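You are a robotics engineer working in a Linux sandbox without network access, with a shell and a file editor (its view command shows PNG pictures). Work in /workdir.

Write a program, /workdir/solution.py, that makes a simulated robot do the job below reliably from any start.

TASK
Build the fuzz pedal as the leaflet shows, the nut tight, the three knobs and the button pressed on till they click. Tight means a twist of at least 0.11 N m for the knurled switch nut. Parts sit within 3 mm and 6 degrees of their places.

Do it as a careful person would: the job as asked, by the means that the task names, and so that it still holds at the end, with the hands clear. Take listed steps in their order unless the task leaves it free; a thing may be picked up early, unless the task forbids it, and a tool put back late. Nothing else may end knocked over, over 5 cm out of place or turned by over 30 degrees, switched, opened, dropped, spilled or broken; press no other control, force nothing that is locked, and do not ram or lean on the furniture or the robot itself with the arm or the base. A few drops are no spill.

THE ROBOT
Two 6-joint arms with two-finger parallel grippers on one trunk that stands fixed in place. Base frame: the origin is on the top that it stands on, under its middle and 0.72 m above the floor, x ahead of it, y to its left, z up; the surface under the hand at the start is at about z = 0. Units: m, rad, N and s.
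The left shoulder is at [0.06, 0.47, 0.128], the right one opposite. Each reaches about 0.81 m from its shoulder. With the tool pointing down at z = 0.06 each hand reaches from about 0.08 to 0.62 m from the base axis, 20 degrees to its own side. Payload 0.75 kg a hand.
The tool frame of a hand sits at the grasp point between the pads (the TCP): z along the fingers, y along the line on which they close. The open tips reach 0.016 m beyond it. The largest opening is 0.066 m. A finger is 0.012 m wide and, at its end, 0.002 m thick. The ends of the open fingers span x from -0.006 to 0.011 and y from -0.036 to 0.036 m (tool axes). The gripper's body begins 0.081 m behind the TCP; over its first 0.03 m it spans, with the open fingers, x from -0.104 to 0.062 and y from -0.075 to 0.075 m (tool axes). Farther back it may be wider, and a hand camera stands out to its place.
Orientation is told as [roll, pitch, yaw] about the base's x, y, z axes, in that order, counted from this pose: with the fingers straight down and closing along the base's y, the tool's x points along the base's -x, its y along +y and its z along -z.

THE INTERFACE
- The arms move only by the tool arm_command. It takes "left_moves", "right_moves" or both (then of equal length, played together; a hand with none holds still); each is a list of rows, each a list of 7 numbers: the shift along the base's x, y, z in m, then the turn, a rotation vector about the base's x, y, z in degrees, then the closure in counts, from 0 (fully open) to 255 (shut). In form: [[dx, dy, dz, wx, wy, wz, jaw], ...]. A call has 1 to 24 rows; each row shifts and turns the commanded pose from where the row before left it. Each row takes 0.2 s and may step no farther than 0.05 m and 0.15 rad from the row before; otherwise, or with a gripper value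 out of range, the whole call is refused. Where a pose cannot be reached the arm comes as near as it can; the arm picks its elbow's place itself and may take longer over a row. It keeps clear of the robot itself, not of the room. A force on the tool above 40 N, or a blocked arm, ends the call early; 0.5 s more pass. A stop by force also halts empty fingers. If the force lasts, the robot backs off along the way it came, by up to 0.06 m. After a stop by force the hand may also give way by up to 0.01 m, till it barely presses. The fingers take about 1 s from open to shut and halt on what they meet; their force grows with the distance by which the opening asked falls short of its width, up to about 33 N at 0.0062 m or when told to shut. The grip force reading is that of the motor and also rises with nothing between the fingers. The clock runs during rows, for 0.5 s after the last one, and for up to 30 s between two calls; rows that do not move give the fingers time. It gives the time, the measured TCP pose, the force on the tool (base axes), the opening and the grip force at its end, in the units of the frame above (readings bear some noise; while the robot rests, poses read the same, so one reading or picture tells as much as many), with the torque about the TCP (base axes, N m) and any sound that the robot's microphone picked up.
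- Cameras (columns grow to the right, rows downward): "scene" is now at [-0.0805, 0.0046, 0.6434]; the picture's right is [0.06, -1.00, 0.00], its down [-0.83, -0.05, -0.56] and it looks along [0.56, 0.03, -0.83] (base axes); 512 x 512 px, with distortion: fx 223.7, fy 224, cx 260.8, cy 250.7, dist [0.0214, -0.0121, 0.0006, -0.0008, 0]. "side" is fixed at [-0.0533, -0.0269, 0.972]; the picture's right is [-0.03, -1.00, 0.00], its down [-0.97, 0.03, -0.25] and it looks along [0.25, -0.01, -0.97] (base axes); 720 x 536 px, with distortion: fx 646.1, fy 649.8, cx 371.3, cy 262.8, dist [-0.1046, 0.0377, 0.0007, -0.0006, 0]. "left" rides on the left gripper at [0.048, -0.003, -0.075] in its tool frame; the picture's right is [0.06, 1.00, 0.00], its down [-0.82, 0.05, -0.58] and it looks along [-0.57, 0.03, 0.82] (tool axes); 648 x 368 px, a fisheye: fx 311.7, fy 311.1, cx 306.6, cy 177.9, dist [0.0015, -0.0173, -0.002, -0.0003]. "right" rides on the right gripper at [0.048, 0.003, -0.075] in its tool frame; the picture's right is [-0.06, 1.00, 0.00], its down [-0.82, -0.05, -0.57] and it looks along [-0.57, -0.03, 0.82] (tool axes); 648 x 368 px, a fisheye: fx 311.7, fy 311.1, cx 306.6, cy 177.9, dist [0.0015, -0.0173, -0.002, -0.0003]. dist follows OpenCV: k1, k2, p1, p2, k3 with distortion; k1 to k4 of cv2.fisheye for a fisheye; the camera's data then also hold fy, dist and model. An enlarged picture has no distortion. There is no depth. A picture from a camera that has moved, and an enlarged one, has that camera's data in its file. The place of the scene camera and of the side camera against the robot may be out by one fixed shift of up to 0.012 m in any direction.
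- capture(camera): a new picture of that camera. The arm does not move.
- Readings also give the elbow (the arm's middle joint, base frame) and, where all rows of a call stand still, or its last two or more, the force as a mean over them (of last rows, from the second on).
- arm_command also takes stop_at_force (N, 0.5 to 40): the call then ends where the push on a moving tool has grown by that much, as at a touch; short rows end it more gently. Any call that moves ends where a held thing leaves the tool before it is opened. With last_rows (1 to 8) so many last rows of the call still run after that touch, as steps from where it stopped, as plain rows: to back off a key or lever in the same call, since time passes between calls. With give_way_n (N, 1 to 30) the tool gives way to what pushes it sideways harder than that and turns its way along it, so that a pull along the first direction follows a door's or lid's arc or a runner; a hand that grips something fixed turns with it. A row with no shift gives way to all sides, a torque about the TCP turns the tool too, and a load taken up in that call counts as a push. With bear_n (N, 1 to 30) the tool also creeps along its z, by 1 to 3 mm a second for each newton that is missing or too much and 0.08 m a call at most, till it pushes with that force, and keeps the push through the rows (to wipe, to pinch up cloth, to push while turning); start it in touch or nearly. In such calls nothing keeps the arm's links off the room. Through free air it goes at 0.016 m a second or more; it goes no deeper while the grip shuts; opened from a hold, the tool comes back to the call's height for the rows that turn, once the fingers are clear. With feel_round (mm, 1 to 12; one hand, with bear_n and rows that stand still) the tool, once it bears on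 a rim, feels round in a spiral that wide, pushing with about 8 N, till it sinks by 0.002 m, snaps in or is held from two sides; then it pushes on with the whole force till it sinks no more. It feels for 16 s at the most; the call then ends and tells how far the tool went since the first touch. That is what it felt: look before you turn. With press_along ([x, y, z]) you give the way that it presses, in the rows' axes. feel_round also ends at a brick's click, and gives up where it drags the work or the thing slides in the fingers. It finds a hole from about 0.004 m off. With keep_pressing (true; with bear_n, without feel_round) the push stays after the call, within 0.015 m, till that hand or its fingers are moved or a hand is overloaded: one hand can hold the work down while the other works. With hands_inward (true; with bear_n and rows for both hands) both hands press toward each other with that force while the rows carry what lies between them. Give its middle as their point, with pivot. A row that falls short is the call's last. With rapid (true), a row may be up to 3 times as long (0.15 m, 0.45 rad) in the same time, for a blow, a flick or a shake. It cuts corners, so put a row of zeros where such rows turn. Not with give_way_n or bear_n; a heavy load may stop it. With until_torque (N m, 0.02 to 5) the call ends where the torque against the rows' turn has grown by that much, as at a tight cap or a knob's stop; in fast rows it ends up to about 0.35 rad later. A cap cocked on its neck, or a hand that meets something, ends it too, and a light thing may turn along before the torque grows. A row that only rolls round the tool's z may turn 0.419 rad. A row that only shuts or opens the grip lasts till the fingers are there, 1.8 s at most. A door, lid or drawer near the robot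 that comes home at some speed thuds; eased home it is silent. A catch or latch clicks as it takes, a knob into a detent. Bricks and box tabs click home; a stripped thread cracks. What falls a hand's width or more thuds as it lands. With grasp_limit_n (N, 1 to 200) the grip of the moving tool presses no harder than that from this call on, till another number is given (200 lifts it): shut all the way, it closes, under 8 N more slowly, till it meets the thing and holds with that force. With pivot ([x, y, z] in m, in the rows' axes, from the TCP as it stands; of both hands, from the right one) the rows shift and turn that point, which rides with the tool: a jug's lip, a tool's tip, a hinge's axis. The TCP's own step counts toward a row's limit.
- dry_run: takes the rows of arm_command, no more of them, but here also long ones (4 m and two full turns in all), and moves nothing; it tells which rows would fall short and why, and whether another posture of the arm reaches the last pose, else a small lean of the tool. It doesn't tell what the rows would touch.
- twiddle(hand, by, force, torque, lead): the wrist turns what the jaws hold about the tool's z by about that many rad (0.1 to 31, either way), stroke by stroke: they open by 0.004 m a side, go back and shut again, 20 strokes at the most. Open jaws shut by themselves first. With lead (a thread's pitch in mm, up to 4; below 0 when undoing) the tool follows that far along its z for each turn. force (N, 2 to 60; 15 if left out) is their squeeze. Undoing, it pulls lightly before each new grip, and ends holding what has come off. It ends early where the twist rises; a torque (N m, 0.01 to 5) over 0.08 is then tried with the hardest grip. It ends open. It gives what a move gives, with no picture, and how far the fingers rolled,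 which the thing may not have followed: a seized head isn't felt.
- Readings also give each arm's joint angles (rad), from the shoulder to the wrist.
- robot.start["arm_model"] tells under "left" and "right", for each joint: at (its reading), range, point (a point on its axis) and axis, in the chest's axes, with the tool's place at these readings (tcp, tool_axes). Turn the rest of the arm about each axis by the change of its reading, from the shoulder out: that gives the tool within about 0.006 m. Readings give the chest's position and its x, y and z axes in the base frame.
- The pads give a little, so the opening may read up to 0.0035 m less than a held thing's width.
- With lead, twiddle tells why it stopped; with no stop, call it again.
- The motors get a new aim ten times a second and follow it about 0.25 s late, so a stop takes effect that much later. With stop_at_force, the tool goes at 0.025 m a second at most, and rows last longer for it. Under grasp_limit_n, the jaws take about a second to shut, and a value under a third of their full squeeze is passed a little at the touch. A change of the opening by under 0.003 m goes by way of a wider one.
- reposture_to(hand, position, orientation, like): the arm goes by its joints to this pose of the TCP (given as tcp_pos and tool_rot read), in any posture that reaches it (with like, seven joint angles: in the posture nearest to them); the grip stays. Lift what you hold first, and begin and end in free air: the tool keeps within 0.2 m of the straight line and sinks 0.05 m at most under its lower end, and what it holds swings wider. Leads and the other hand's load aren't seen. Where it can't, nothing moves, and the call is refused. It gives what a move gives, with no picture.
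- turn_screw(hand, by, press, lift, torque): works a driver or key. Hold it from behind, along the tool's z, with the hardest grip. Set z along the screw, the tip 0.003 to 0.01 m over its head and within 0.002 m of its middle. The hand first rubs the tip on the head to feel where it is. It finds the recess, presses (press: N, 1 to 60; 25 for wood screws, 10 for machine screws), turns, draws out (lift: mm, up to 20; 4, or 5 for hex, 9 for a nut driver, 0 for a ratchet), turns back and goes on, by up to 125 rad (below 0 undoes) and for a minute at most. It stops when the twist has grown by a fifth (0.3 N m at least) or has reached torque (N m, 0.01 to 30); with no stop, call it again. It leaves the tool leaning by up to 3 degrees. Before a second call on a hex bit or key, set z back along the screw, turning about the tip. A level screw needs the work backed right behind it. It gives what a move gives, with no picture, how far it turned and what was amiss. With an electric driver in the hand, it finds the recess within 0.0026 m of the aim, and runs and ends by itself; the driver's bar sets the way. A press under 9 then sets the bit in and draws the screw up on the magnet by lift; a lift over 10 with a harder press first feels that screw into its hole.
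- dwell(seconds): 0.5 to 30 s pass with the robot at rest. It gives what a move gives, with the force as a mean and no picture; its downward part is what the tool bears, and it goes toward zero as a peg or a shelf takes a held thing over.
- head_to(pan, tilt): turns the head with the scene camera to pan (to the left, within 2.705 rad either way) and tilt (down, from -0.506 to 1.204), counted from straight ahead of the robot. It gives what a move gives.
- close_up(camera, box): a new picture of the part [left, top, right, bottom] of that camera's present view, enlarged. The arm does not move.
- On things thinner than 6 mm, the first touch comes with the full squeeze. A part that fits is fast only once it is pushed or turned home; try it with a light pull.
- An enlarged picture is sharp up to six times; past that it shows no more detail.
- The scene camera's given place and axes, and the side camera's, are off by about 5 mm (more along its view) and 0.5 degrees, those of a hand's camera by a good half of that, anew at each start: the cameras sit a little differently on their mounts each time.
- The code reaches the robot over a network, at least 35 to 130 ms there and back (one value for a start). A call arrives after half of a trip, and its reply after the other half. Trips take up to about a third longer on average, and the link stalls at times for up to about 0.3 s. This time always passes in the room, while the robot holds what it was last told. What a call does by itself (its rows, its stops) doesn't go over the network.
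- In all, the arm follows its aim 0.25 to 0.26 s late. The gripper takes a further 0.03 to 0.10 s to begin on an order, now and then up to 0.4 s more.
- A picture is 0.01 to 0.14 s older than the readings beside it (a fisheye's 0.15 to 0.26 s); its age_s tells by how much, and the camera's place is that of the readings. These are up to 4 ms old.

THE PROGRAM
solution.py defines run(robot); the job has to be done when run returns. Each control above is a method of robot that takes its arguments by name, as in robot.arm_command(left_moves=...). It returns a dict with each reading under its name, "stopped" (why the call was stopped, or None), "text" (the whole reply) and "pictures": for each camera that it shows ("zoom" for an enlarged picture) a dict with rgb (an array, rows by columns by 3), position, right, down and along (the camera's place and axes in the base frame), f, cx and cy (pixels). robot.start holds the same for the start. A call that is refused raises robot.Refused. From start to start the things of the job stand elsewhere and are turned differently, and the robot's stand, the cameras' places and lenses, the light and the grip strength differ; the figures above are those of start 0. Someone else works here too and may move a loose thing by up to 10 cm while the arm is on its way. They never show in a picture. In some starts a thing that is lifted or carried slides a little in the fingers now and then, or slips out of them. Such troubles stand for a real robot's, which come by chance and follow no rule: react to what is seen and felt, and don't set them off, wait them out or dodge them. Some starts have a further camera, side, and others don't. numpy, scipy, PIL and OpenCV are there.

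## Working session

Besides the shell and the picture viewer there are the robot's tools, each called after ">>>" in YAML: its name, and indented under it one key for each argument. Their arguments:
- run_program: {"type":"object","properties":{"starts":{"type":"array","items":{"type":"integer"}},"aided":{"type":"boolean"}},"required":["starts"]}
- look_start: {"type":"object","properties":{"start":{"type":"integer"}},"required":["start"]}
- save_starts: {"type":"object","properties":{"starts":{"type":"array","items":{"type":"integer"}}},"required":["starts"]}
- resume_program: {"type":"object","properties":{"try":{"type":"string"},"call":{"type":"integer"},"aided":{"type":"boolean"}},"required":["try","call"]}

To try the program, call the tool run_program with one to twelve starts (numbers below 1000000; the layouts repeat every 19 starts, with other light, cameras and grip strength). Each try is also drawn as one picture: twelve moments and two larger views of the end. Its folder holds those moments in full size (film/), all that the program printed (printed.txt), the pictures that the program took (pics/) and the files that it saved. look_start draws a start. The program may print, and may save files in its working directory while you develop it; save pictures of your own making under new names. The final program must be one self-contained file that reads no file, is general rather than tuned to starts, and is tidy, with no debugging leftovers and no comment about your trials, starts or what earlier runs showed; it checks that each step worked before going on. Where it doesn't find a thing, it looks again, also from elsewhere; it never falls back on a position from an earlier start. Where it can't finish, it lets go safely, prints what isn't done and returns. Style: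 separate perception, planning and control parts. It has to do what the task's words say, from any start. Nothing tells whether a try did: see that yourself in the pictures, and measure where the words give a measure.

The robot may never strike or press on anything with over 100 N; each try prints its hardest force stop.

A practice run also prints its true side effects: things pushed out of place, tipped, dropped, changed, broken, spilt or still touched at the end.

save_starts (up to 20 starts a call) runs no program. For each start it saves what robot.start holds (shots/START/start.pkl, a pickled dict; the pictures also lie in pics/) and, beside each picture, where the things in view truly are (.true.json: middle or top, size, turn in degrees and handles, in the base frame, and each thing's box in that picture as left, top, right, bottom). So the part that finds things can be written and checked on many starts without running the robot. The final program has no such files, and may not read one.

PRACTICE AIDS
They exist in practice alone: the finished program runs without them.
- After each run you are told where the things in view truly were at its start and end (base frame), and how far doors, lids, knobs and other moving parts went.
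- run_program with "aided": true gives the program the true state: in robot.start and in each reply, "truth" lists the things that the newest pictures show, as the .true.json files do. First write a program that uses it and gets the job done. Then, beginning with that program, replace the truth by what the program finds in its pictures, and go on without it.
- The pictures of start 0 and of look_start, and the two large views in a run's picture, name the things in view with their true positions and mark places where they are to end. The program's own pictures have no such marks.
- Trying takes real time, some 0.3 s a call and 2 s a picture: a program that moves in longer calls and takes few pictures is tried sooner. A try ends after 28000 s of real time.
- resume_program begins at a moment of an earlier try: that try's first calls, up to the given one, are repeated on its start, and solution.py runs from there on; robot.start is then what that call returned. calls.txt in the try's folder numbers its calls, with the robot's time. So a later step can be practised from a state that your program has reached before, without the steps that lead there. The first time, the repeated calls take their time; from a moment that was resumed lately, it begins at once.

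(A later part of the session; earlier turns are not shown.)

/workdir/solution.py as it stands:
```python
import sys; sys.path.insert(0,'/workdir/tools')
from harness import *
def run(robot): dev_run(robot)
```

View /workdir/v/a.jpg

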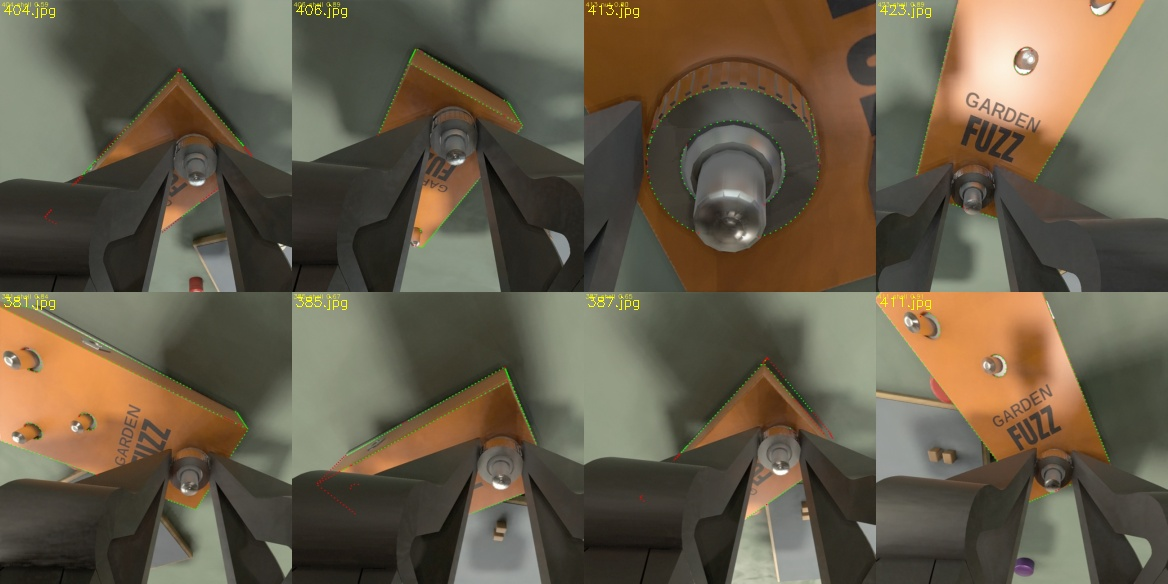

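```bash
cd /workdir && ls && wc -l src/* && cat tools/sol.sh build.sh && cat src/80_steps.py
```

```text
__pycache__
build.sh
lib.py
pics
runs
shots
solution.py
src
start0
tools
v
    24 src/00_head.py
    94 src/10_geometry.py
   130 src/20_shape.py
   218 src/25_parts.py
   231 src/30_fit.py
   112 src/35_belief.py
   258 src/40_survey.py
   186 src/45_eyes.py
    87 src/50_kinematics.py
    84 src/55_room.py
   119 src/60_grasps.py
   210 src/70_arm.py
   516 src/80_steps.py
  2269 total
#!/bin/bash
# sol.sh [run call]
cd /workdir; ./build.sh || exit 1
r=""; [ -n "$1" ] && r=", resume=('$(basename $(ls -d runs/$1* | head -1))', $2)"
printf "import sys; sys.path.insert(0,'/workdir/tools')\nfrom harness import *\ndef run(robot): dev_run(robot$r)\n" > solution.py
#!/bin/bash
cd /workdir; cat src/*.py > lib.py; python3 -c "import lib" && if [ "$1" = s ]; then cp lib.py solution.py; fi
# ======================================================================================
# Control: the job
# ======================================================================================

class Job:
    """Builds the pedal one small step at a time, each chosen from what is now believed."""

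    PITCH = 1.0 * MM        # of the switch's thread

    def __init__(self, robot):
        self.robot, self.belief = robot, Belief()
        self.arms = {hand: Arm(robot, self.belief, hand) for hand in HANDS}
        self.arm = self.arms["left"]        # the arm at work; the other one is parked
        self.survey = None
        self.done, self.failed_grips = set(), []
        self.bearing = 16                   # N, with which the pedal is held down while the nut is tightened
        fixtures = {"post": (pillar((40, 30, 700)), (0, 0, 0)), "post's foot": (pillar((48, 0, 30)), (0, 0, 0))}
        for hand, arm in self.arms.items():
            fixtures[hand + " foot"] = pillar((115, 0, 20), (80, 20, 190)), arm.chain.points[0] * (1, 1, 0)
        for name, (shape, place) in fixtures.items():
            self.belief.shapes[name] = shape
            self.belief.place(name, None, pose(place), spread(0.1 * MM, 0.01 * DEG))

    def remaining(self):
        return [name for name in PARTS if name not in self.done]

    def build(self):
        self.clear_view()
        self.survey = Survey(self.robot, self.belief)
        table = self.survey.table_map()
        self.survey.furnish(table)
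        self.survey.update(table)
        self.work()

    def work(self):
        troubled, steps = False, 0
        while self.remaining() and steps < 16:
            name = self.remaining()[0]
            try:
                if troubled:
                    self.recover()
                troubled = False
                self.advance(name)
            except (Trouble, self.robot.Refused) as trouble:
                print(f"{trouble}; trying again")
                troubled = True
            steps = 0 if name in self.done else steps + 1

    def let_go(self):
        """Set down whatever is still held, and take the hand away."""
        arm = self.arm
        for _ in range(3):
            try:
                self.get_clear()
                if arm.load:
                    self.set_down(arm.load, self.as_it_hangs(arm.load))
                self.park(arm)
                return
            except (Trouble, self.robot.Refused) as trouble:
                print(trouble)

    def advance(self, name):
        """Do whatever the next part now needs."""
        if self.arm.load:
            self.deliver(self.arm.load)
        elif name not in self.belief.shapes or "base" not in self.belief.shapes:
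            self.search(name if "base" in self.belief.shapes else "base")
        elif name == "base":
            self.prepare_base()
        elif self.belief.parent[name] != "base":
            self.pick(name)
        elif name == "nut":
            self.screw_nut()
        elif name in CLICKING:
            self.press_home(name)

    # ---- keeping track of things

    def park(self, arm):
        arm.travel(pose((0.27, (1 if arm.hand == "left" else -1) * 0.44, 0.2), DOWN))

    def clear_view(self):
        """From the start: draw each hand back, away from what hangs over the table, and park it."""
        for hand, arm in self.arms.items():
            side = 1 if hand == "left" else -1
            _, y, z = arm.tool[:3, 3]
            if side * y < 0.3:
                arm.travel(pose((0.2, y, z), DOWN))
                arm.travel(pose((0.2, side * 0.3, 0.2), DOWN))
            self.park(arm)

    def use(self, hand):
        if self.arm.hand != hand:
            self.park(self.arm)
        self.arm = self.arms[hand]
        return self.arm

    def forget(self, name, why):
        """Give up the believed place of a part; returns the trouble to raise."""
        self.belief.attach(name, None)
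        self.belief.shapes.pop(name, None)
        self.done.discard(name)
        return Trouble(f"the {PARTS[name].label} {why}")

    def get_clear(self):
        """Lift the hand off the work, with the part if it still holds one."""
        arm = self.arm
        arm.set_jaws(arm.opening, grasp_limit_n=200)
        if arm.load and arm.width < arm.held_width - 5:
            print(self.forget(arm.load, "has left the fingers"))
        if not arm.load:
            arm.set_jaws(min(max(arm.opening, arm.width + 8), FULL_OPENING))
        if arm.tool[2, 3] < 0.12:
            arm.glide(shifted(arm.tool, 0.05 * EZ))

    def recover(self):
        """After any trouble: get the hand clear and survey the table again."""
        self.get_clear()
        if not self.arm.load or "base" not in self.belief.shapes:
            self.park(self.arm)
            self.survey.update(self.survey.table_map())

    def search(self, name):
        """Look for a part with each hand's camera in turn."""
        self.survey.mistaken.clear()
        stations = (0.25, 0.45, 30), (0.3, 0.25, 45), (0.2, 0.08, 45), (0.2, 0.15, 135), (0.22, 0.25, 170)
        for hand, (x, y, turn) in itertools.product(sorted(HANDS, key=self.handicaps(1).get), stations):
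            arm = self.use(hand)
            arm.travel(ready_pose(hand, x, y, 0.17, turn))
            u, v = arm.camera.centre
            view = arm.camera.close_up([u - 200, 0, u + 200, v + 25])       # the part that the fingers leave free
            self.survey.update(TableMap([view], self.belief.pose(arm.camera.name)), arm.camera.name)
            if name in self.belief.shapes:
                return
        raise Trouble(f"the {PARTS[name].label} is nowhere to be seen")

    def inspect(self, name):
        """Look at a loose part from close by."""
        camera = self.arm.camera
        if camera.finger_sightings < 2:
            camera.find_fingers()
        if name in self.survey.rough or not camera.look(name):
            if not camera.recognise(name):
                self.survey.mistaken.append((name, self.belief.pose(name)[:3, 3] * (1, 1, 0)))
                raise self.forget(name, "is not where it was seen")
            self.survey.rough.discard(name)

    def watch(self, name):
        """Look at a part that the hand holds, nears or has just let go, which may have shifted; returns whether it was seen."""
        arm = self.arm
        if arm.camera.look(name, (spread(0.5 * MM, 1.5 * DEG), spread(3 * MM, 8 * DEG))):
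            return True
        return name == arm.load and arm.camera.find_among(name, swung(arm.tool, self.belief.pose(name)))

    def watch_pedal(self, name):
        """Look at what shows where a part belongs on the pedal, which may have been pushed."""
        belief, camera = self.belief, self.arm.camera
        covered = belief.parent.get("shell") == "base"
        for loose in ("shell", "board") if covered else ():
            belief.loosen(loose, sliding(0.2))
        outside = "shell" if covered else "board" if name == "shell" else "base"
        seen = camera.look(outside, (sliding(1), sliding(6)), "base")
        if covered and not seen:
            seen = camera.find_among("shell", turned_about_switch(belief.pose("shell")), "base")
        if outside != "base":
            inside = camera.look("board" if name in SHAFTS else "switch", [sliding(0.2 if seen else 2)], "base")
            seen = seen or (inside and not covered)
        return seen

    def find_pedal(self, name):
        if not self.watch_pedal(name):
            self.belief.shapes.pop("base")
            raise Trouble("the pedal is not where it was seen")

    def lies_flat(self, name):
        information = np.diag(np.array([0, 0, 1 / (0.4 * MM), 1 / (0.2 * DEG), 1 / (0.2 * DEG), 0]) ** 2)
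        self.belief.observe(name, None, levelled(self.belief.pose(name)), information)

    # ---- taking and setting down

    def prepare_base(self):
        """Leave the base where it is if both hands can work on it there, else take it up."""
        belief = self.belief
        cost = place_cost(belief, Room(belief, ["base"]), "base", belief.pose("base"))
        if cost > 2 and cost > free_places(belief, "base", 1)[0].cost + 2:
            self.pick("base")
            return
        for hand in sorted(HANDS, key=self.handicaps(1).get):
            self.use(hand).travel(pose(apply(belief.pose("base"), (0, 0, 0.125)), ready_pose(hand)[:3, :3]))
            self.inspect("base")
            self.lies_flat("base")
        belief.shapes["switch"] = switch_shape(Shape(0.8))
        belief.place("switch", "base", pose(), spread(0.05 * MM, 0.05 * DEG))
        self.done.add("base")

    def seat(self, name):
        """Where a part belongs."""
        if name in SHAFTS:
            return self.belief.pose("board") @ inverse(seat_of("board")) @ seat_of(name)
        return self.belief.pose("base") @ seat_of(name)

    def goals(self, name):
        """Where a part may be set down: its seat if its turn has come, or else a place on the mat for a new grip."""
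        if name == "base":
            return free_places(self.belief, name, 12)
        part, tilt = PARTS[name], tilt_of(self.belief.pose(name))
        goals = []
        if name == self.remaining()[0] and "base" in self.belief.shapes and tilt < 40 * DEG:
            any_turn = part.round or (name in SHAFTS and name in self.survey.rough)
            seat = shifted(self.seat(name), (name in RINGS) * part.stops[-1][0] * MM * EZ)
            goals += [Goal(frame, 0, True) for frame in spun(seat, range(0, 360, 15) if any_turn else (0,))]
        for place in free_places(self.belief, name, 2):
            turned = spun(place.frame, range(0, 360, 180 if name in LARGE else 45))
            goals += [Goal(frame, 7 + place.cost) for frame in turned]
            if tilt > 110 * DEG:
                goals += [Goal(frame @ resting(name, roll), 12 + place.cost) for frame in turned for roll in (90, -90)]
        return goals

    def handicaps(self, other_hand_cost):
        return {hand: other_hand_cost * (hand != self.arm.hand) for hand in HANDS}

    def plan_grasp(self, name, other_hand_cost):
        return choose_grasp(self.belief, name, self.goals(name), self.handicaps(other_hand_cost), self.failed_grips)

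    def pick(self, name):
        belief = self.belief
        grasp = self.plan_grasp(name, 0.2)
        for _ in range(2):
            if grasp is None:
                middle = apply(belief.pose(name), belief.shapes[name].middle())
                hand, tool = choose_stance(belief, lookouts(middle), FULL_OPENING, self.handicaps(0.2))
            else:
                hand, tool = grasp.hand, backed(belief.pose(name) @ grasp.tool, 0.075)
            self.use(hand).opening = FULL_OPENING if grasp is None else grasp.opening
            self.arm.travel(tool)
            self.inspect(name)
            if name in RINGS and name == self.remaining()[0] and self.take_as_placed(name):
                return
            grasp = self.plan_grasp(name, 2.0)
            if grasp is None:
                raise self.forget(name, "cannot be taken as it seems to lie")
            if grasp.hand == hand:
                break
        arm = self.use(grasp.hand)
        arm.opening = grasp.opening
        clear = apply(inverse(grasp.tool), belief.shapes[name].corners())[:, 2].min() * -1 + 0.024
        arm.travel(backed(belief.pose(name) @ grasp.tool, clear + 0.01))
        self.inspect(name)
        arm.settle(backed(belief.pose(name) @ grasp.tool, clear), 1.2 * MM, 4 * MM, 1.5 * DEG)
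        arm.glide(backed(belief.pose(name) @ grasp.tool, 0.002))
        self.watch(name)
        arm.settle(belief.pose(name) @ grasp.tool, 1.0 * MM, 1.3 * MM, 1.2 * DEG, tries=5)
        self.failed_grips.append(arm.tool)
        arm.set_jaws(0)
        if abs(arm.width - grasp.width + 1) > 3.5:
            arm.opening = grasp.opening
            raise self.forget(name, "is not well between the fingers")
        arm.held_width = arm.width
        belief.attach(name, arm.hand)
        belief.loosen(name, spread(1.0 * MM, 3 * DEG))
        arm.glide(shifted(arm.tool, 0.04 * EZ), 0.08)
        self.failed_grips.pop()

    def deliver(self, name):
        """Take the carried part to its seat or, where this grip does not allow that, to a free place."""
        arm, belief = self.arm, self.belief
        if arm.width < arm.held_width - 5:
            raise Trouble(f"the {PARTS[name].label} is slipping")
        goals = self.goals(name) if self.watch(name) else []
        goal = choose_goal(Room(belief), belief.true_chain(arm.hand), belief.pose(arm.hand, name), round(arm.width), goals, {})[1]
        if goal is None:
            self.set_down(name, self.as_it_hangs(name))
        elif goal.is_seat:
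            self.insert(name, yaw_of(inverse(self.seat(name)) @ goal.frame))
        else:
            self.set_down(name, goal.frame)

    def as_it_hangs(self, name):
        """The pose in which the carried part, or a fingertip, meets the mat at a free place under an upright hand."""
        tool = pose(free_places(self.belief, name, 1)[0].frame[:3, 3], ready_pose(self.arm.hand)[:3, :3])
        lowest = apply(tool, self.arm.balls()[:, :3])[:, 2].min()
        return shifted(tool, -lowest * EZ) @ self.belief.pose(name, self.arm.hand)

    def holding_at(self, frame, height):
        """The tool pose that holds the carried part this high over a pose."""
        return shifted(frame, height * EZ) @ inverse(self.belief.pose(self.arm.load, self.arm.hand))

    def height_over(self, frame):
        return self.belief.pose(self.arm.load)[2, 3] - frame[2, 3]

    def lower(self, frame, lowest):
        """Bring the carried part down in short steps, to this height or a click; returns False if it is held up."""
        arm, clicks, stalls = self.arm, self.arm.clicks, 0
        for _ in range(16):
            height = self.height_over(frame)
            if height < lowest + 1 * MM or arm.clicks > clicks:
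                return True
            if stalls > 1:
                break
            arm.glide(self.holding_at(frame, max(height - 3.5 * MM, lowest - 0.5 * MM)))
            stalls += (height - self.height_over(frame) < 2 * MM) * int(max(arm.push, 0) / arm.TOUCH)
        return False

    def release(self, name, parent):
        arm = self.arm
        arm.ease()
        arm.set_jaws(min(arm.width + 7, FULL_OPENING))
        self.belief.attach(name, parent)
        arm.glide(backed(arm.tool, 0.045), 0.08)

    def set_down(self, name, frame):
        self.arm.travel(self.holding_at(frame, 0.035))
        self.watch(name)
        self.arm.glide(self.holding_at(frame, 0.01))
        self.lower(frame, -0.015)
        self.release(name, None)
        self.belief.loosen(name, spread(2 * MM, 5 * DEG))
        self.belief.shapes[name] = plain_shape(name)
        self.survey.rough.add(name)
        self.inspect(name)

    # ---- fitting

    def insert(self, name, turn):
        """Line the carried part up over its seat, turned so about its axis, and lower it home."""
        arm, part = self.arm, PARTS[name]

        def seat():
            return self.seat(name) @ pose(rotation=rot(turn * EZ))

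        first = part.stops[0][0] * MM
        hover = self.holding_at(seat(), max(first + 0.016, 0.07 - part.seat[2] * MM))
        if name == "shell":     # from straight above it would hide the pedal from the camera
            arm.travel(shifted(hover, 0.075 * hover[:3, 1] * np.sign(hover[:2, 1] @ (arm.chain.points[0] - hover[:3, 3])[:2])))
        else:
            arm.travel(hover)
        self.find_pedal(name)
        self.watch(name)
        if name == "shell":
            arm.glide(self.holding_at(seat(), 0.064), 0.1)
        clicks = arm.clicks
        for _ in range(4):
            arm.glide(self.holding_at(seat(), first + 0.002))
            if all(self.line_up(name, seat, *stop) for stop in np.array(part.stops) * MM) and self.bring_home(name, seat):
                self.release(name, "base")
                self.check_seat(name, arm.clicks > clicks)
                return
            arm.glide(shifted(arm.tool, (first + 0.014 - self.height_over(seat())) * EZ))
            self.check_hold(name, seat)
        raise Trouble(f"the {part.label} does not go on")

    def check_hold(self, name, seat):
        self.watch_pedal(name)
        if not self.watch(name) or lean_cost(self.holding_at(seat(), 0)) > 4:
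            raise Trouble(f"the {PARTS[name].label} has shifted in the fingers")

    def line_up(self, name, seat, height, tolerance):
        """Hold the carried part this high over its seat, as both are seen from there; returns False if it is held up."""
        if not self.lower(seat(), height + 1 * MM):
            return False
        for _ in range(1 if tolerance > 0.5 * MM else 4):
            self.check_hold(name, seat)
            if self.arm.settle(self.holding_at(seat(), height), tolerance, 2 * MM, 1.2 * DEG, tries=6):
                break
        return True

    def bring_home(self, name, seat):
        """Lower the lined-up part, feeling round where it is held up; returns whether it may be let go."""
        arm, clicks = self.arm, self.arm.clicks
        if name in RINGS:
            return True
        if not self.lower(seat(), 4 * MM) and name in ("shell", *CLICKING):
            arm.bear(8, feel_round=3)
        if arm.clicks == clicks:
            if not self.watch(name) or tilt_of(self.belief.pose(name, "base")) > 5 * DEG:
                return False        # it has caught on something and tips in the fingers
            self.lower(seat(), -8 * MM)
        if arm.clicks == clicks and name in CLICKING and self.height_over(seat()) < 5 * MM:
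            arm.bear(12)
        return arm.clicks > clicks or (self.watch(name) and self.height_over(seat()) < 2.5 * MM)

    def misfit(self, name):
        """How far a part is beside its seat, above it, and turned from it."""
        between = inverse(self.seat(name)) @ self.belief.pose(name)
        angle = tilt_of(between) if PARTS[name].round else np.linalg.norm(rotvec(between[:3, :3]))
        return np.hypot(*between[:2, 3]), between[2, 3], angle

    def take_as_placed(self, name):
        """Count a part to the pedal if it sits as it should, short of screwing or pressing it home."""
        aside, above, angle = self.misfit(name)
        allowed = {"nut": 7.5, **dict.fromkeys(CLICKING, 5)}.get(name, 1.8) * MM
        sits = aside < 2.6 * MM and -3 * MM < above < allowed and angle < (8 if PARTS[name].round else 5) * DEG
        self.belief.attach(name, "base" if sits else None)
        if sits and name not in ("nut", *CLICKING):
            self.done.add(name)
        return sits

    def check_seat(self, name, clicked):
        """See whether a part that was let go sits as it should; if not, it counts as loose again."""
        belief = self.belief
        self.watch_pedal(name)
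        if name in RINGS:
            sink = belief.pose(name)[2, 3] - self.seat(name)[2, 3] - (0.0055 if name == "nut" else 0)
            belief.restate(name, inverse(belief.pose(name)) @ shifted(belief.pose(name), -sink * EZ))
            belief.loosen(name, spread(np.array([1, 1, 4]) * MM, 4 * DEG))
        seen = self.watch(name) or (name in RINGS and self.arm.camera.find_among(name, cocked(belief.pose("base"))))
        if clicked and name in CLICKING and self.misfit(name)[1] < 2.5 * MM:
            self.done.add(name)
        elif not seen:
            raise self.forget(name, "is not to be seen on the pedal")
        elif not self.take_as_placed(name):
            print(f"the {PARTS[name].label} does not sit right; taking it up again")

    def upright_tool(self, name, height):
        """The hand that best stands upright on a part's axis with its pads at this height over the seat, and its pose."""
        tools = spun(shifted(self.seat(name), height * EZ) @ pose(rotation=DOWN), range(0, 360, 30))
        return choose_stance(self.belief, [tool @ pose(-PADS) for tool in tools], 30 * (name == "nut"),
                             self.handicaps(0.5), [name, "base", "switch"])

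    def press_home(self, name):
        """Press on a knob or the button with the shut fingertips till it clicks."""
        hand, tool = self.upright_tool(name, PARTS[name].shape.bounds()[1][2] + 0.005)
        arm = self.use(hand)
        arm.opening = 2
        arm.travel(backed(tool, 0.025))
        self.find_pedal(name)
        hand, tool = self.upright_tool(name, PARTS[name].shape.bounds()[1][2] + 0.005)
        arm.settle(backed(tool, 0.005))
        clicks = arm.clicks
        for force in (8, 15, 25):
            if arm.clicks == clicks:
                arm.send([], still=12, bear_n=force)
        arm.opening = 40
        arm.glide(backed(arm.tool, 0.035))
        self.find_pedal(name)
        if arm.clicks > clicks or (self.watch(name) and self.misfit(name)[1] < 1.2 * MM):
            self.done.add(name)
        else:
            self.belief.attach(name, None)

    # ---- the nut

    def nut_stance(self):
        """The tool pose, at the present turn of the hand, for a grip low on the nut."""
        place = np.r_[self.seat("nut")[:2, 3], self.belief.pose("nut")[2, 3] + 0.0185]
        return pose(place, rot(yaw_of(self.arm.tool @ pose(rotation=DOWN)) * EZ) @ DOWN)

    def take_nut(self):
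        """Wind the wrist back and bring the open fingers round the nut; returns how high it stands over its seat."""
        arm, belief = self.arm, self.belief
        arm.wind_back()
        self.find_pedal("nut")
        belief.loosen("nut", spread(np.array([0, 0, 1]) * MM, 0))
        if not self.watch("nut"):
            raise Trouble("the nut is not to be seen")
        if self.misfit("nut")[1] < 6.5 * MM:    # it is round the bush
            centred = seat_of("nut") @ pose(rotation=rot(yaw_of(belief.local["nut"]) * EZ))
            belief.observe("nut", "base", centred, np.diag(np.array([1, 1, 0, 0, 0, 0]) / (0.2 * MM) ** 2))
        arm.settle(self.nut_stance(), 0.8 * MM, 1.0 * MM, 1.0 * DEG, tries=6)
        return self.misfit("nut")[1]

    def screw_nut(self):
        """Run the nut down its thread with a light grip, then tighten it."""
        hand, tool = self.upright_tool("nut", 0.016)
        arm = self.use(hand)
        arm.opening = 30
        arm.travel(backed(tool, 0.03))
        arm.wind_back()
        self.find_pedal("nut")
        arm.settle(shifted(self.nut_stance(), 0.012 * EZ), 1.2 * MM, 4 * MM)
        arm.glide(shifted(self.nut_stance(), 0.002 * EZ))
        for _ in range(16):
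            gap = self.take_nut()
            if gap > 1.3 * MM:
                arm.set_jaws(0, grasp_limit_n=15)
                arm.roll(min(5.4, 2 * np.pi * (gap - 0.6 * MM) / self.PITCH), bear_n=3)
                arm.set_jaws(30, grasp_limit_n=200)
            elif self.tighten():
                self.done.add("nut")
                arm.glide(shifted(arm.tool, 0.04 * EZ))
                self.find_pedal("nut")
                return
        raise Trouble("the nut does not run down")

    def tighten(self):
        """One stroke with the full grip, bearing down so that the pedal stays put; returns whether the nut is tight.

        Of the twist that is read, some goes into rubbing; the marks allow for that.
        """
        arm, bearing = self.arm, {"bear_n": self.bearing, "keep_pressing": True}
        arm.set_jaws(0)
        arm.send([], still=8, **bearing)
        twists, tight = [0.0], False
        while not tight and len(twists) < 14 and not arm.roll(0.3, 0.06, **bearing):
            twists.append(arm.torque[2] - arm.idle_twist)
            lasting = min(twists[-2:])
            tight = lasting > 0.27
            if not tight and lasting > 0.14 and arm.camera.turn_of("shell") > 8 * DEG:
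                tight, self.bearing = lasting > 0.23, min(self.bearing + 5, 28)
                break
        arm.send([], still=3, bear_n=2)
        arm.set_jaws(30)
        arm.glide(shifted(arm.tool, 0.003 * EZ))
        return tight


def run(robot):
    job = Job(robot)
    try:
        job.build()
    except (Trouble, robot.Refused) as trouble:
        print(trouble)
    finally:
        job.let_go()
    left_over = [PARTS[name].label for name in job.remaining()]
    print("not done: " + ", ".join(left_over) if left_over else "the pedal is built")
```

```bash
cd /workdir && cat src/00_head.py src/10_geometry.py src/20_shape.py src/25_parts.py
```

```text
"""Assemble the fuzz pedal: battery, circuit board, shell, washer, nut, three knobs, button.

The file has four parts: geometry helpers, perception (part models, edge fitting, the search of
the table, the estimate of where everything truly is), planning (kinematics, clearance, choice
of grasps) and control (arm servo, picking, fitting, the job itself).
Poses are 4x4 matrices; lengths are in metres unless a name or docstring says millimetres.
"""
import copy
import functools
import itertools
from dataclasses import dataclass, field

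import cv2
import numpy as np
from scipy.linalg import block_diag
from scipy.spatial import ConvexHull
from scipy.spatial.transform import Rotation

MM = 1e-3
DEG = np.pi / 180
EX, EY, EZ = np.eye(3)
HANDS = ("left", "right")


# ======================================================================================
# Geometry
# ======================================================================================

def rot(vector):
    return cv2.Rodrigues(np.asarray(vector, float))[0]


def rotvec(matrix):
    return cv2.Rodrigues(np.array(matrix, float))[0][:, 0]


def pose(position=(0, 0, 0), rotation=np.eye(3)):
    out = np.eye(4)
    out[:3, :3], out[:3, 3] = rotation, position
    return out


def inverse(frame):
    return pose(-frame[:3, :3].T @ frame[:3, 3], frame[:3, :3].T)


def apply(frame, points):
    return np.asarray(points, float) @ frame[:3, :3].T + frame[:3, 3]


def nudged(frame, step):
    """The frame shifted by step[:3] and turned by step[3:], both in its own axes."""
    return frame @ pose(step[:3], rot(step[3:]))


def offset(frame, other):
    """The step that `nudged` needs to bring `frame` to `other`."""
    between = inverse(frame) @ other
    return np.r_[between[:3, 3], rotvec(between[:3, :3])]


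def shifted(frame, shift):
    """The frame moved along the outer axes."""
    return pose(frame[:3, 3] + shift, frame[:3, :3])


def spun(frame, turns):
    """The frame turned about its own z by each of these angles (degrees)."""
    return [frame @ pose(rotation=rot(turn * DEG * EZ)) for turn in turns]


def blend(first, second, share):
    turn = rotvec(second[:3, :3] @ first[:3, :3].T)
    return pose(first[:3, 3] + share * (second[:3, 3] - first[:3, 3]), rot(share * turn) @ first[:3, :3])


def skew(v):
    return np.array([[0, -v[2], v[1]], [v[2], 0, -v[0]], [-v[1], v[0], 0]])


def unit(vector):
    vector = np.asarray(vector, float)
    return vector / np.maximum(np.linalg.norm(vector, axis=-1, keepdims=True), 1e-12)


def wrap(angle):
    return (angle + np.pi) % (2 * np.pi) - np.pi


def yaw_of(frame):
    return np.arctan2(frame[1, 0] - frame[0, 1], frame[0, 0] + frame[1, 1])


def tilt_of(frame):
    return np.arccos(np.clip(frame[2, 2], -1, 1))


def levelled(frame):
    """The frame laid flat on the table."""
    return pose((*frame[:2, 3], 0), rot(yaw_of(frame) * EZ))


def spread(shift, turn):
    """Covariance of a step with these standard deviations (a number or three for each)."""
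    return np.diag(np.r_[np.broadcast_to(shift, 3), np.broadcast_to(turn, 3)] ** 2)


def sliding(amount):
    """Covariance of a slide over a level surface by about this many millimetres and degrees."""
    return spread(np.array([amount, amount, 0]) * MM, np.array([0, 0, amount]) * DEG)


def carried_over(between):
    """Matrix that turns a small step of a frame into the step of `frame @ between`."""
    back = between[:3, :3].T
    return np.block([[back, -back @ skew(between[:3, 3])], [np.zeros((3, 3)), back]])


# ======================================================================================
# Perception: models of the parts
# ======================================================================================

class Shape:
    """Edges and solids of a part, given in millimetres in the part's own frame.

    An edge between two faces counts fully where it is an outline, and by its `crease` factor
    where both faces are in sight, since faces of one colour may differ little.
    """

    def __init__(self, spacing):
        self.spacing = spacing
        self.samples = np.zeros((0, 14))    # point, tangent, two face normals, weight, crease factor
        self.hulls, self.cones, self.outlined = [], [], []
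        self.pieces = []                    # for each solid, points that span it

    def _add(self, points, tangents, faces, weight, crease):
        if weight > 0:
            vectors = [np.broadcast_to(v, points.shape) for v in (points * MM, tangents, *faces)]
            self.samples = np.vstack([self.samples, np.c_[np.hstack(vectors), np.tile((weight, crease), (len(points), 1))]])

    def _shares(self, length):
        count = max(2, int(round(length / self.spacing)))
        return (np.arange(count) + 0.5) / count

    def line(self, start, end, faces=(EZ, -EZ), weight=1.0, crease=1.0):
        start, way = np.array(start, float), np.subtract(end, start)
        self._add(start + self._shares(np.linalg.norm(way))[:, None] * way, unit(way), faces, weight, crease)

    def rectangle(self, x, y, z, weight=1.0, crease=1.0, face=None):
        """A printed rectangle or, with `face`, the rim of a box's top or bottom."""
        corners = [(x[0], y[0], z), (x[1], y[0], z), (x[1], y[1], z), (x[0], y[1], z)]
        for k, side in enumerate((-EX, -EY, EX, EY)):
            self.line(corners[k], corners[k - 1], (EZ, EZ) if face is None else (face, side), weight, crease)

    def ring(self, x, y, z, radius, weight=1.0, crease=1.0, faces=(EZ, EZ), slope=0.0):
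        """A printed ring or a hole or, with one face only, the rim of a round solid."""
        angles = 2 * np.pi * self._shares(max(2 * np.pi * radius, 12 * self.spacing))
        out = np.c_[np.cos(angles), np.sin(angles), 0 * angles]
        self._add((x, y, z) + radius * out, np.cross(EZ, out), (*faces, out - slope * EZ)[:2], weight, crease)

    def bore(self, radius):
        """A hole in the middle of the underside."""
        self.ring(0, 0, 0, radius, faces=(-EZ, -EZ))

    def hull(self, corners):
        """A convex solid that hides things but adds no edges."""
        corners = np.array(corners, float) * MM
        self.hulls.append(np.unique(ConvexHull(corners).equations.round(7), axis=0))
        self.pieces.append(corners)

    def box(self, x, y, z, top=1.0, side=1.0, foot=1.0, crease=0.4):
        self.hull(list(itertools.product(x, y, z)))
        self.rectangle(x, y, z[1], top, crease, EZ)
        self.rectangle(x, y, z[0], foot, crease, -EZ)
        for i, j in itertools.product((0, 1), repeat=2):
            self.line((x[i], y[j], z[0]), (x[i], y[j], z[1]), ((2 * i - 1) * EX, (2 * j - 1) * EY), side, crease)

    def cone(self, x, y, z, radius, top=1.0, side=1.0, foot=1.0, crease=0.4):
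        """An upright cylinder or, with two radii, the stump of a cone."""
        radius = np.broadcast_to(radius, 2)
        solid = np.array([x, y, z[0], z[1], radius[0], radius[1]]) * MM
        slope = (radius[1] - radius[0]) / (z[1] - z[0])
        self.cones.append(solid)
        self.pieces.append(np.array([(x + r * np.cos(angle), y + r * np.sin(angle), h)
                                     for r, h in zip(radius, z) for angle in np.arange(12) * np.pi / 6]) * MM)
        self.ring(x, y, z[0], radius[0], foot, crease, [-EZ], slope)
        self.ring(x, y, z[1], radius[1], top, crease, [EZ], slope)
        if side > 0:
            self.outlined.append((solid, self._shares(z[1] - z[0]), side))

    def edges(self, eye):
        """Points, tangents and weights of all edges, with the round solids' outlines for this eye."""
        sight = eye - self.samples[:, :3]
        facing = sum((sight * self.samples[:, k:k + 3]).sum(1) > 0 for k in (6, 9))
        weights = [self.samples[:, 12] * np.where(facing == 2, self.samples[:, 13], facing)]
        points, tangents = [self.samples[:, :3]], [self.samples[:, 3:6]]
        for (x, y, z0, z1, r0, r1), shares, weight in self.outlined:
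            slope, away = (r1 - r0) / (z1 - z0), np.hypot(eye[0] - x, eye[1] - y)
            cosine = (r0 + slope * (eye[2] - z0)) / max(away, 1e-9)
            if abs(cosine) < 0.95:
                for sign in (-1, 1):
                    angle = np.arctan2(eye[1] - y, eye[0] - x) + sign * np.arccos(cosine)
                    out = np.array([np.cos(angle), np.sin(angle), 0])
                    way = (r1 - r0) * out + (z1 - z0) * EZ
                    points.append(np.array([x, y, z0]) + r0 * out + shares[:, None] * way)
                    tangents.append(np.tile(unit(way), (len(shares), 1)))
                    weights.append(np.full(len(shares), weight))
        return np.vstack(points), np.vstack(tangents), np.concatenate(weights)

    def hides(self, points, eye, margin):
        """Which points the solids, grown by the margin, hide from the eye."""
        rays = eye - points
        rays = np.where(np.abs(rays) < 1e-9, 1e-9, rays)
        hidden = np.zeros(len(points), bool)
        for planes in self.hulls:
            rate = rays @ planes[:, :3].T
            crossing = (margin - planes[:, 3] - points @ planes[:, :3].T) / np.where(rate == 0, 1e-12, rate)
            hidden |= np.where(rate < 0, crossing, 0).max(1) < np.where(rate >= 0, crossing, 1).min(1).clip(max=1)
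        flat = (rays[:, :2] ** 2).sum(1)
        for x, y, z0, z1, r0, r1 in self.cones:
            near, far = (z0 - margin - points[:, 2]) / rays[:, 2], (z1 + margin - points[:, 2]) / rays[:, 2]
            enter, leave = np.maximum(np.minimum(near, far), 0), np.minimum(np.maximum(near, far), 1)
            start = points[:, :2] - (x, y)
            closest = np.clip(-(start * rays[:, :2]).sum(1) / flat, enter, leave)
            for at in (closest, enter, leave):
                radius = r0 + (r1 - r0) * (points[:, 2] + at * rays[:, 2] - z0) / (z1 - z0) + margin
                hidden |= (enter < leave) & (np.linalg.norm(start + at[:, None] * rays[:, :2], axis=1) < radius)
        return hidden

    def distance(self, points):
        """How far each point lies outside the solids; near a corner the figure is a little low."""
        gaps = [(points @ planes[:, :3].T + planes[:, 3]).max(1) for planes in self.hulls]
        for x, y, z0, z1, r0, r1 in self.cones:
            aside = np.hypot(points[:, 0] - x, points[:, 1] - y) - max(r0, r1)
            gaps.append(np.maximum(aside, np.maximum(z0 - points[:, 2], points[:, 2] - z1)))
        return np.min(gaps, 0)

    def bounds(self):
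        points = np.vstack(self.pieces)
        return points.min(0), points.max(0)

    def corners(self):
        return np.array(list(itertools.product(*zip(*self.bounds()))))

    def middle(self):
        return np.mean(self.bounds(), 0)


# Part frames have their origin in the middle of the underside, with z up. The base's switch is at
# its -y end; the battery's terminals face its +x; a knob's pointer lies along its +y.
SWITCH = (0, -39)
SHAFTS = {"red": (-16, 40), "cream": (16, 40), "blue": (0, 16)}


def base_shape():
    shape = Shape(2.0)
    shape.box((-28.6, 28.6), (-55.6, 55.6), (0, 3.9), side=0, foot=0.4)
    for y in (-25, 5):
        shape.box((-19.9, 19.9), (y - 0.72, y + 0.72), (3.9, 7.7), crease=0)
    for sign in (-1, 1):
        shape.box((sign * 25.7 - 0.72, sign * 25.7 + 0.72), (-17.9, -2.1), (3.9, 7.7), crease=0)
        shape.cone(sign * 19, 14, (3.9, 9.9), 3.9)
        shape.cone(sign * 19, 14, (9.9, 16), 2, top=0, foot=0)
        shape.cone(sign * 19, 14, (16, 20), (2, 0.7), top=0, foot=0)
    shape.box((-19.9, 19.9), (44.3, 49.2), (3.9, 9.9), top=0.6, side=0.6, foot=0.6)
    shape.box((-8.8, 8.8), (SWITCH[1] - 8.8, SWITCH[1] + 8.8), (3.9, 30), crease=0.2)
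    return switch_shape(shape)


def switch_shape(shape):
    """Adds the switch's threaded bush and its plunger."""
    shape.cone(*SWITCH, (30, 43.5), 5.8, top=0.5, foot=0)
    shape.cone(*SWITCH, (43.5, 55.2), 4, foot=0, crease=0)
    shape.cone(*SWITCH, (55.2, 58), (4, 1.5), top=0, side=0.5, foot=0)
    return shape


def battery_shape():
    shape = Shape(1.3)
    shape.box((-22.8, 22.8), (-12.62, 12.62), (0.35, 16.6), crease=0.1)
    shape.rectangle((9.4, 21.3), (-11.2, 11.2), 17.3)
    return shape


def board_shape():
    shape = Shape(1.3)
    shape.box((-24.4, 24.4), (-21.9, 21.9), (0.1, 1.5), side=0, crease=0.1)
    for sign in (-1, 1):
        shape.ring(sign * 19, -16, 1.5, 2.58)
    for x, y in SHAFTS.values():
        shape.cone(x, y - 30, (1.5, 20.05), 7.8, crease=0.2)
        shape.cone(x, y - 30, (20.05, 31.7), 3, top=0.7, foot=0.5, crease=0)
        shape.cone(x, y - 30, (31.7, 33.8), (3, 1.05), top=0.5, side=0.5, foot=0, crease=0)
    return shape


def shell_shape():
    shape = Shape(2.0)
    shape.box((-29, 29), (-56, 56), (0, 29), crease=0.6)
    shape.ring(*SWITCH, 29, 6.53)
    for x, y in SHAFTS.values():
        shape.ring(x, y, 29, 3.97)
    return shape


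def ring_shape(outer, inner, height):
    shape = Shape(0.8)
    shape.cone(0, 0, (0, height), outer, crease=0.7)
    shape.ring(0, 0, height, inner)
    shape.bore(inner)
    return shape


def button_shape():
    shape = Shape(0.8)
    shape.cone(0, 0, (0, 10.8), 12)
    shape.ring(0, 0, 8, 12, weight=0.2, faces=[-EZ])
    shape.bore(4.3)
    return shape


def knob_shape(pointer=True):
    shape = Shape(0.8)
    shape.cone(0, 0, (0, 14.4), 8.45, crease=0.2)
    shape.cone(0, 0, (14.4, 16), (8.45, 7), foot=0, crease=0.2)
    shape.ring(0, 0, 10.1, 8.45, weight=0.2, faces=[-EZ])
    shape.bore(3.3)
    if pointer:
        shape.rectangle((-0.82, 0.82), (0, 7), 16.2, weight=2)
    return shape


FULL_OPENING = 66.0                     # mm
PADS = np.array([2.4, 0, 11]) * MM      # the middle of the pads in the tool frame


@functools.lru_cache(maxsize=64)
def finger_shape(opening):
    """Both fingers in the tool frame, at an opening in millimetres, as the hand's camera sees them."""
    shape = Shape(1.0)
    for sign in (-1, 1):
        inner, outer = sign * opening / 2, sign * (opening / 2 + 1.46)
        shape.line((7.45, inner, 16), (-2.65, inner, 16), weight=3)
        shape.line((7.45, inner, 16), (7.45, outer, 16), weight=3)
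        shape.line((-2.65, inner, 16), (-13.15, inner + sign * 2.91, -14))
        shape.line((7.45, outer, 16), (14.4, outer + sign * 10.44, -14))
        shape.hull([(2.4 + x * half, y, z) for x in (-1, 1) for half, y, z in (
            (4.8, inner + sign * 0.3, 15.7), (4.8, outer - sign * 0.3, 15.7),
            (25, inner + sign * 6.2, -44), (17, outer + sign * 20, -44))])
    return shape


def tray_shape(length, width):
    shape = Shape(4.0)
    shape.box((-length / 2, length / 2), (-width / 2, width / 2), (0, 8), side=0, foot=0.5)
    return shape


def solid(x, y, z):
    shape = Shape(10.0)
    shape.hull(list(itertools.product(x, y, z)))
    return shape


def pillar(*steps):
    """Upright cylinders on one axis, each given as (radius, foot, top)."""
    shape = Shape(3.0)
    for radius, foot, top in steps:
        shape.cone(0, 0, (foot, top), radius)
    return shape


def microphone_shape():
    shape = pillar((23, 225, 280), (21, 280, 340), (26, 340, 356), (5, 356, 400))
    for height in (238, 252, 266):
        shape.ring(0, 0, height, 23, faces=[-EZ])
    return shape


def leaflet_shape():
    """The row of leaflets; the origin lies on their front foot line, and they lean back along x."""
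    shape = Shape(10.0)
    shape.hull([(x, y, z) for y in (-900, 900) for x, z in ((0, 0), (200, 0), (200, 270), (95, 270))])
    return shape


@dataclass
class Grip:
    centre: tuple               # where the middle of the pads goes (mm)
    width: float                # of the part between the pads (mm)
    turns: tuple = tuple(range(0, 360, 15))     # of the closing line from the part's y (degrees)
    cost: float = 0.0           # how much less good it is than the best grip


@dataclass
class Part:
    label: str
    shape: Shape
    grips: list
    seat: tuple = (0, 0, 0)     # its place on the base (mm)
    stops: list = ()            # just above each thing that guides it: height over its seat and aim's tolerance (mm)
    round: bool = False         # whether every turn about its axis looks and fits the same


def knob_part(colour):
    return Part(colour + " knob", knob_shape(), [Grip((0, 0, 9.5), 17)], (*SHAFTS[colour], 34), [(14, 1)])


PARTS = {
    "base": Part("base", base_shape(), [Grip((*SWITCH, 21), 17.6, (0, 180))]),
    "battery": Part("battery", battery_shape(), [Grip((1, 0, 12), 48, (90, 270)), Grip((0, 0, 11), 26, (0, 180), 1)],
                    (-1, -10, 4), [(8, 1)]),
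    "board": Part("circuit board", board_shape(), [Grip((0, 10, 13), 47.6, (90, 270)), Grip((0, -15, 15), 16, (90, 270), 3)],
                  (0, 30, 10), [(14, 0.8)]),
    "shell": Part("shell", shell_shape(), [Grip((0, -28, 19), 58, (90, 270)), Grip((0, 0, 19), 58, (90, 270), 2),
                                           Grip((0, 28, 19), 58, (90, 270), 4)],
                  (0, 0, 4), [(31, 1.2), (18.5, 0.8)]),
    "washer": Part("washer", ring_shape(10.45, 6.5, 2.5), [Grip((0, 0, 2), 21), Grip((0, 0, 4.2), 21, cost=2)],
                   (*SWITCH, 33), [(29, 1.2), (13, 0.45)], True),
    "nut": Part("nut", ring_shape(10.5, 6.4, 8), [Grip((0, 0, 6.5), 21)], (*SWITCH, 35.5),
                [(26.5, 1.2), (10.5, 0.45)], True),
    "red": knob_part("red"),
    "cream": knob_part("cream"),
    "blue": knob_part("blue"),
    "button": Part("button", button_shape(), [Grip((0, 0, 7), 24)], (*SWITCH, 50), [(12, 1)], True),
}
RINGS = ("washer", "nut")       # they are let go at their last stop and slide down the bush
CLICKING = (*SHAFTS, "button")
PLAIN_KNOB = knob_shape(pointer=False)


def plain_shape(name):
    """A part's shape without what would tell how a knob is turned."""
    return PLAIN_KNOB if name in SHAFTS else PARTS[name].shape


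def seat_of(name):
    return pose(np.array(PARTS[name].seat) * MM)


def swung(tool, frame):
    """The poses that a held part takes when it swings round the line between the pads."""
    pads = tool @ pose(PADS)
    return [pads @ pose(rotation=rot(swing * DEG * EY)) @ inverse(pads) @ frame for swing in range(-80, 81, 8)]


def turned_about_switch(frame):
    """The poses that the shell takes when the pedal turns along with the nut."""
    switch = pose((*np.multiply(SWITCH, MM), 0))
    return [turned @ inverse(switch) for turned in spun(frame @ switch, range(-120, 25, 6))]


def cocked(base):
    """The poses of a ring that hangs askew on the end of the switch's bush."""
    top = base @ pose(np.array([*SWITCH, 43.5]) * MM)
    return [turned @ pose((0, 0.005, 0), rot(tilt * DEG * EX)) @ pose((0, -0.0065, 0))
            for turned in spun(top, range(0, 360, 30)) for tilt in (0, 18, 35)]


def resting(name, roll):
    """A part's pose on a level floor, with its middle over the origin, rolled over by so many degrees."""
    shape = PARTS[name].shape
    frame = pose(rotation=rot(roll * DEG * (EY if name == "shell" else EX)))
    return shifted(frame, -np.r_[apply(frame, shape.middle())[:2], apply(frame, shape.corners())[:, 2].min()])
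```

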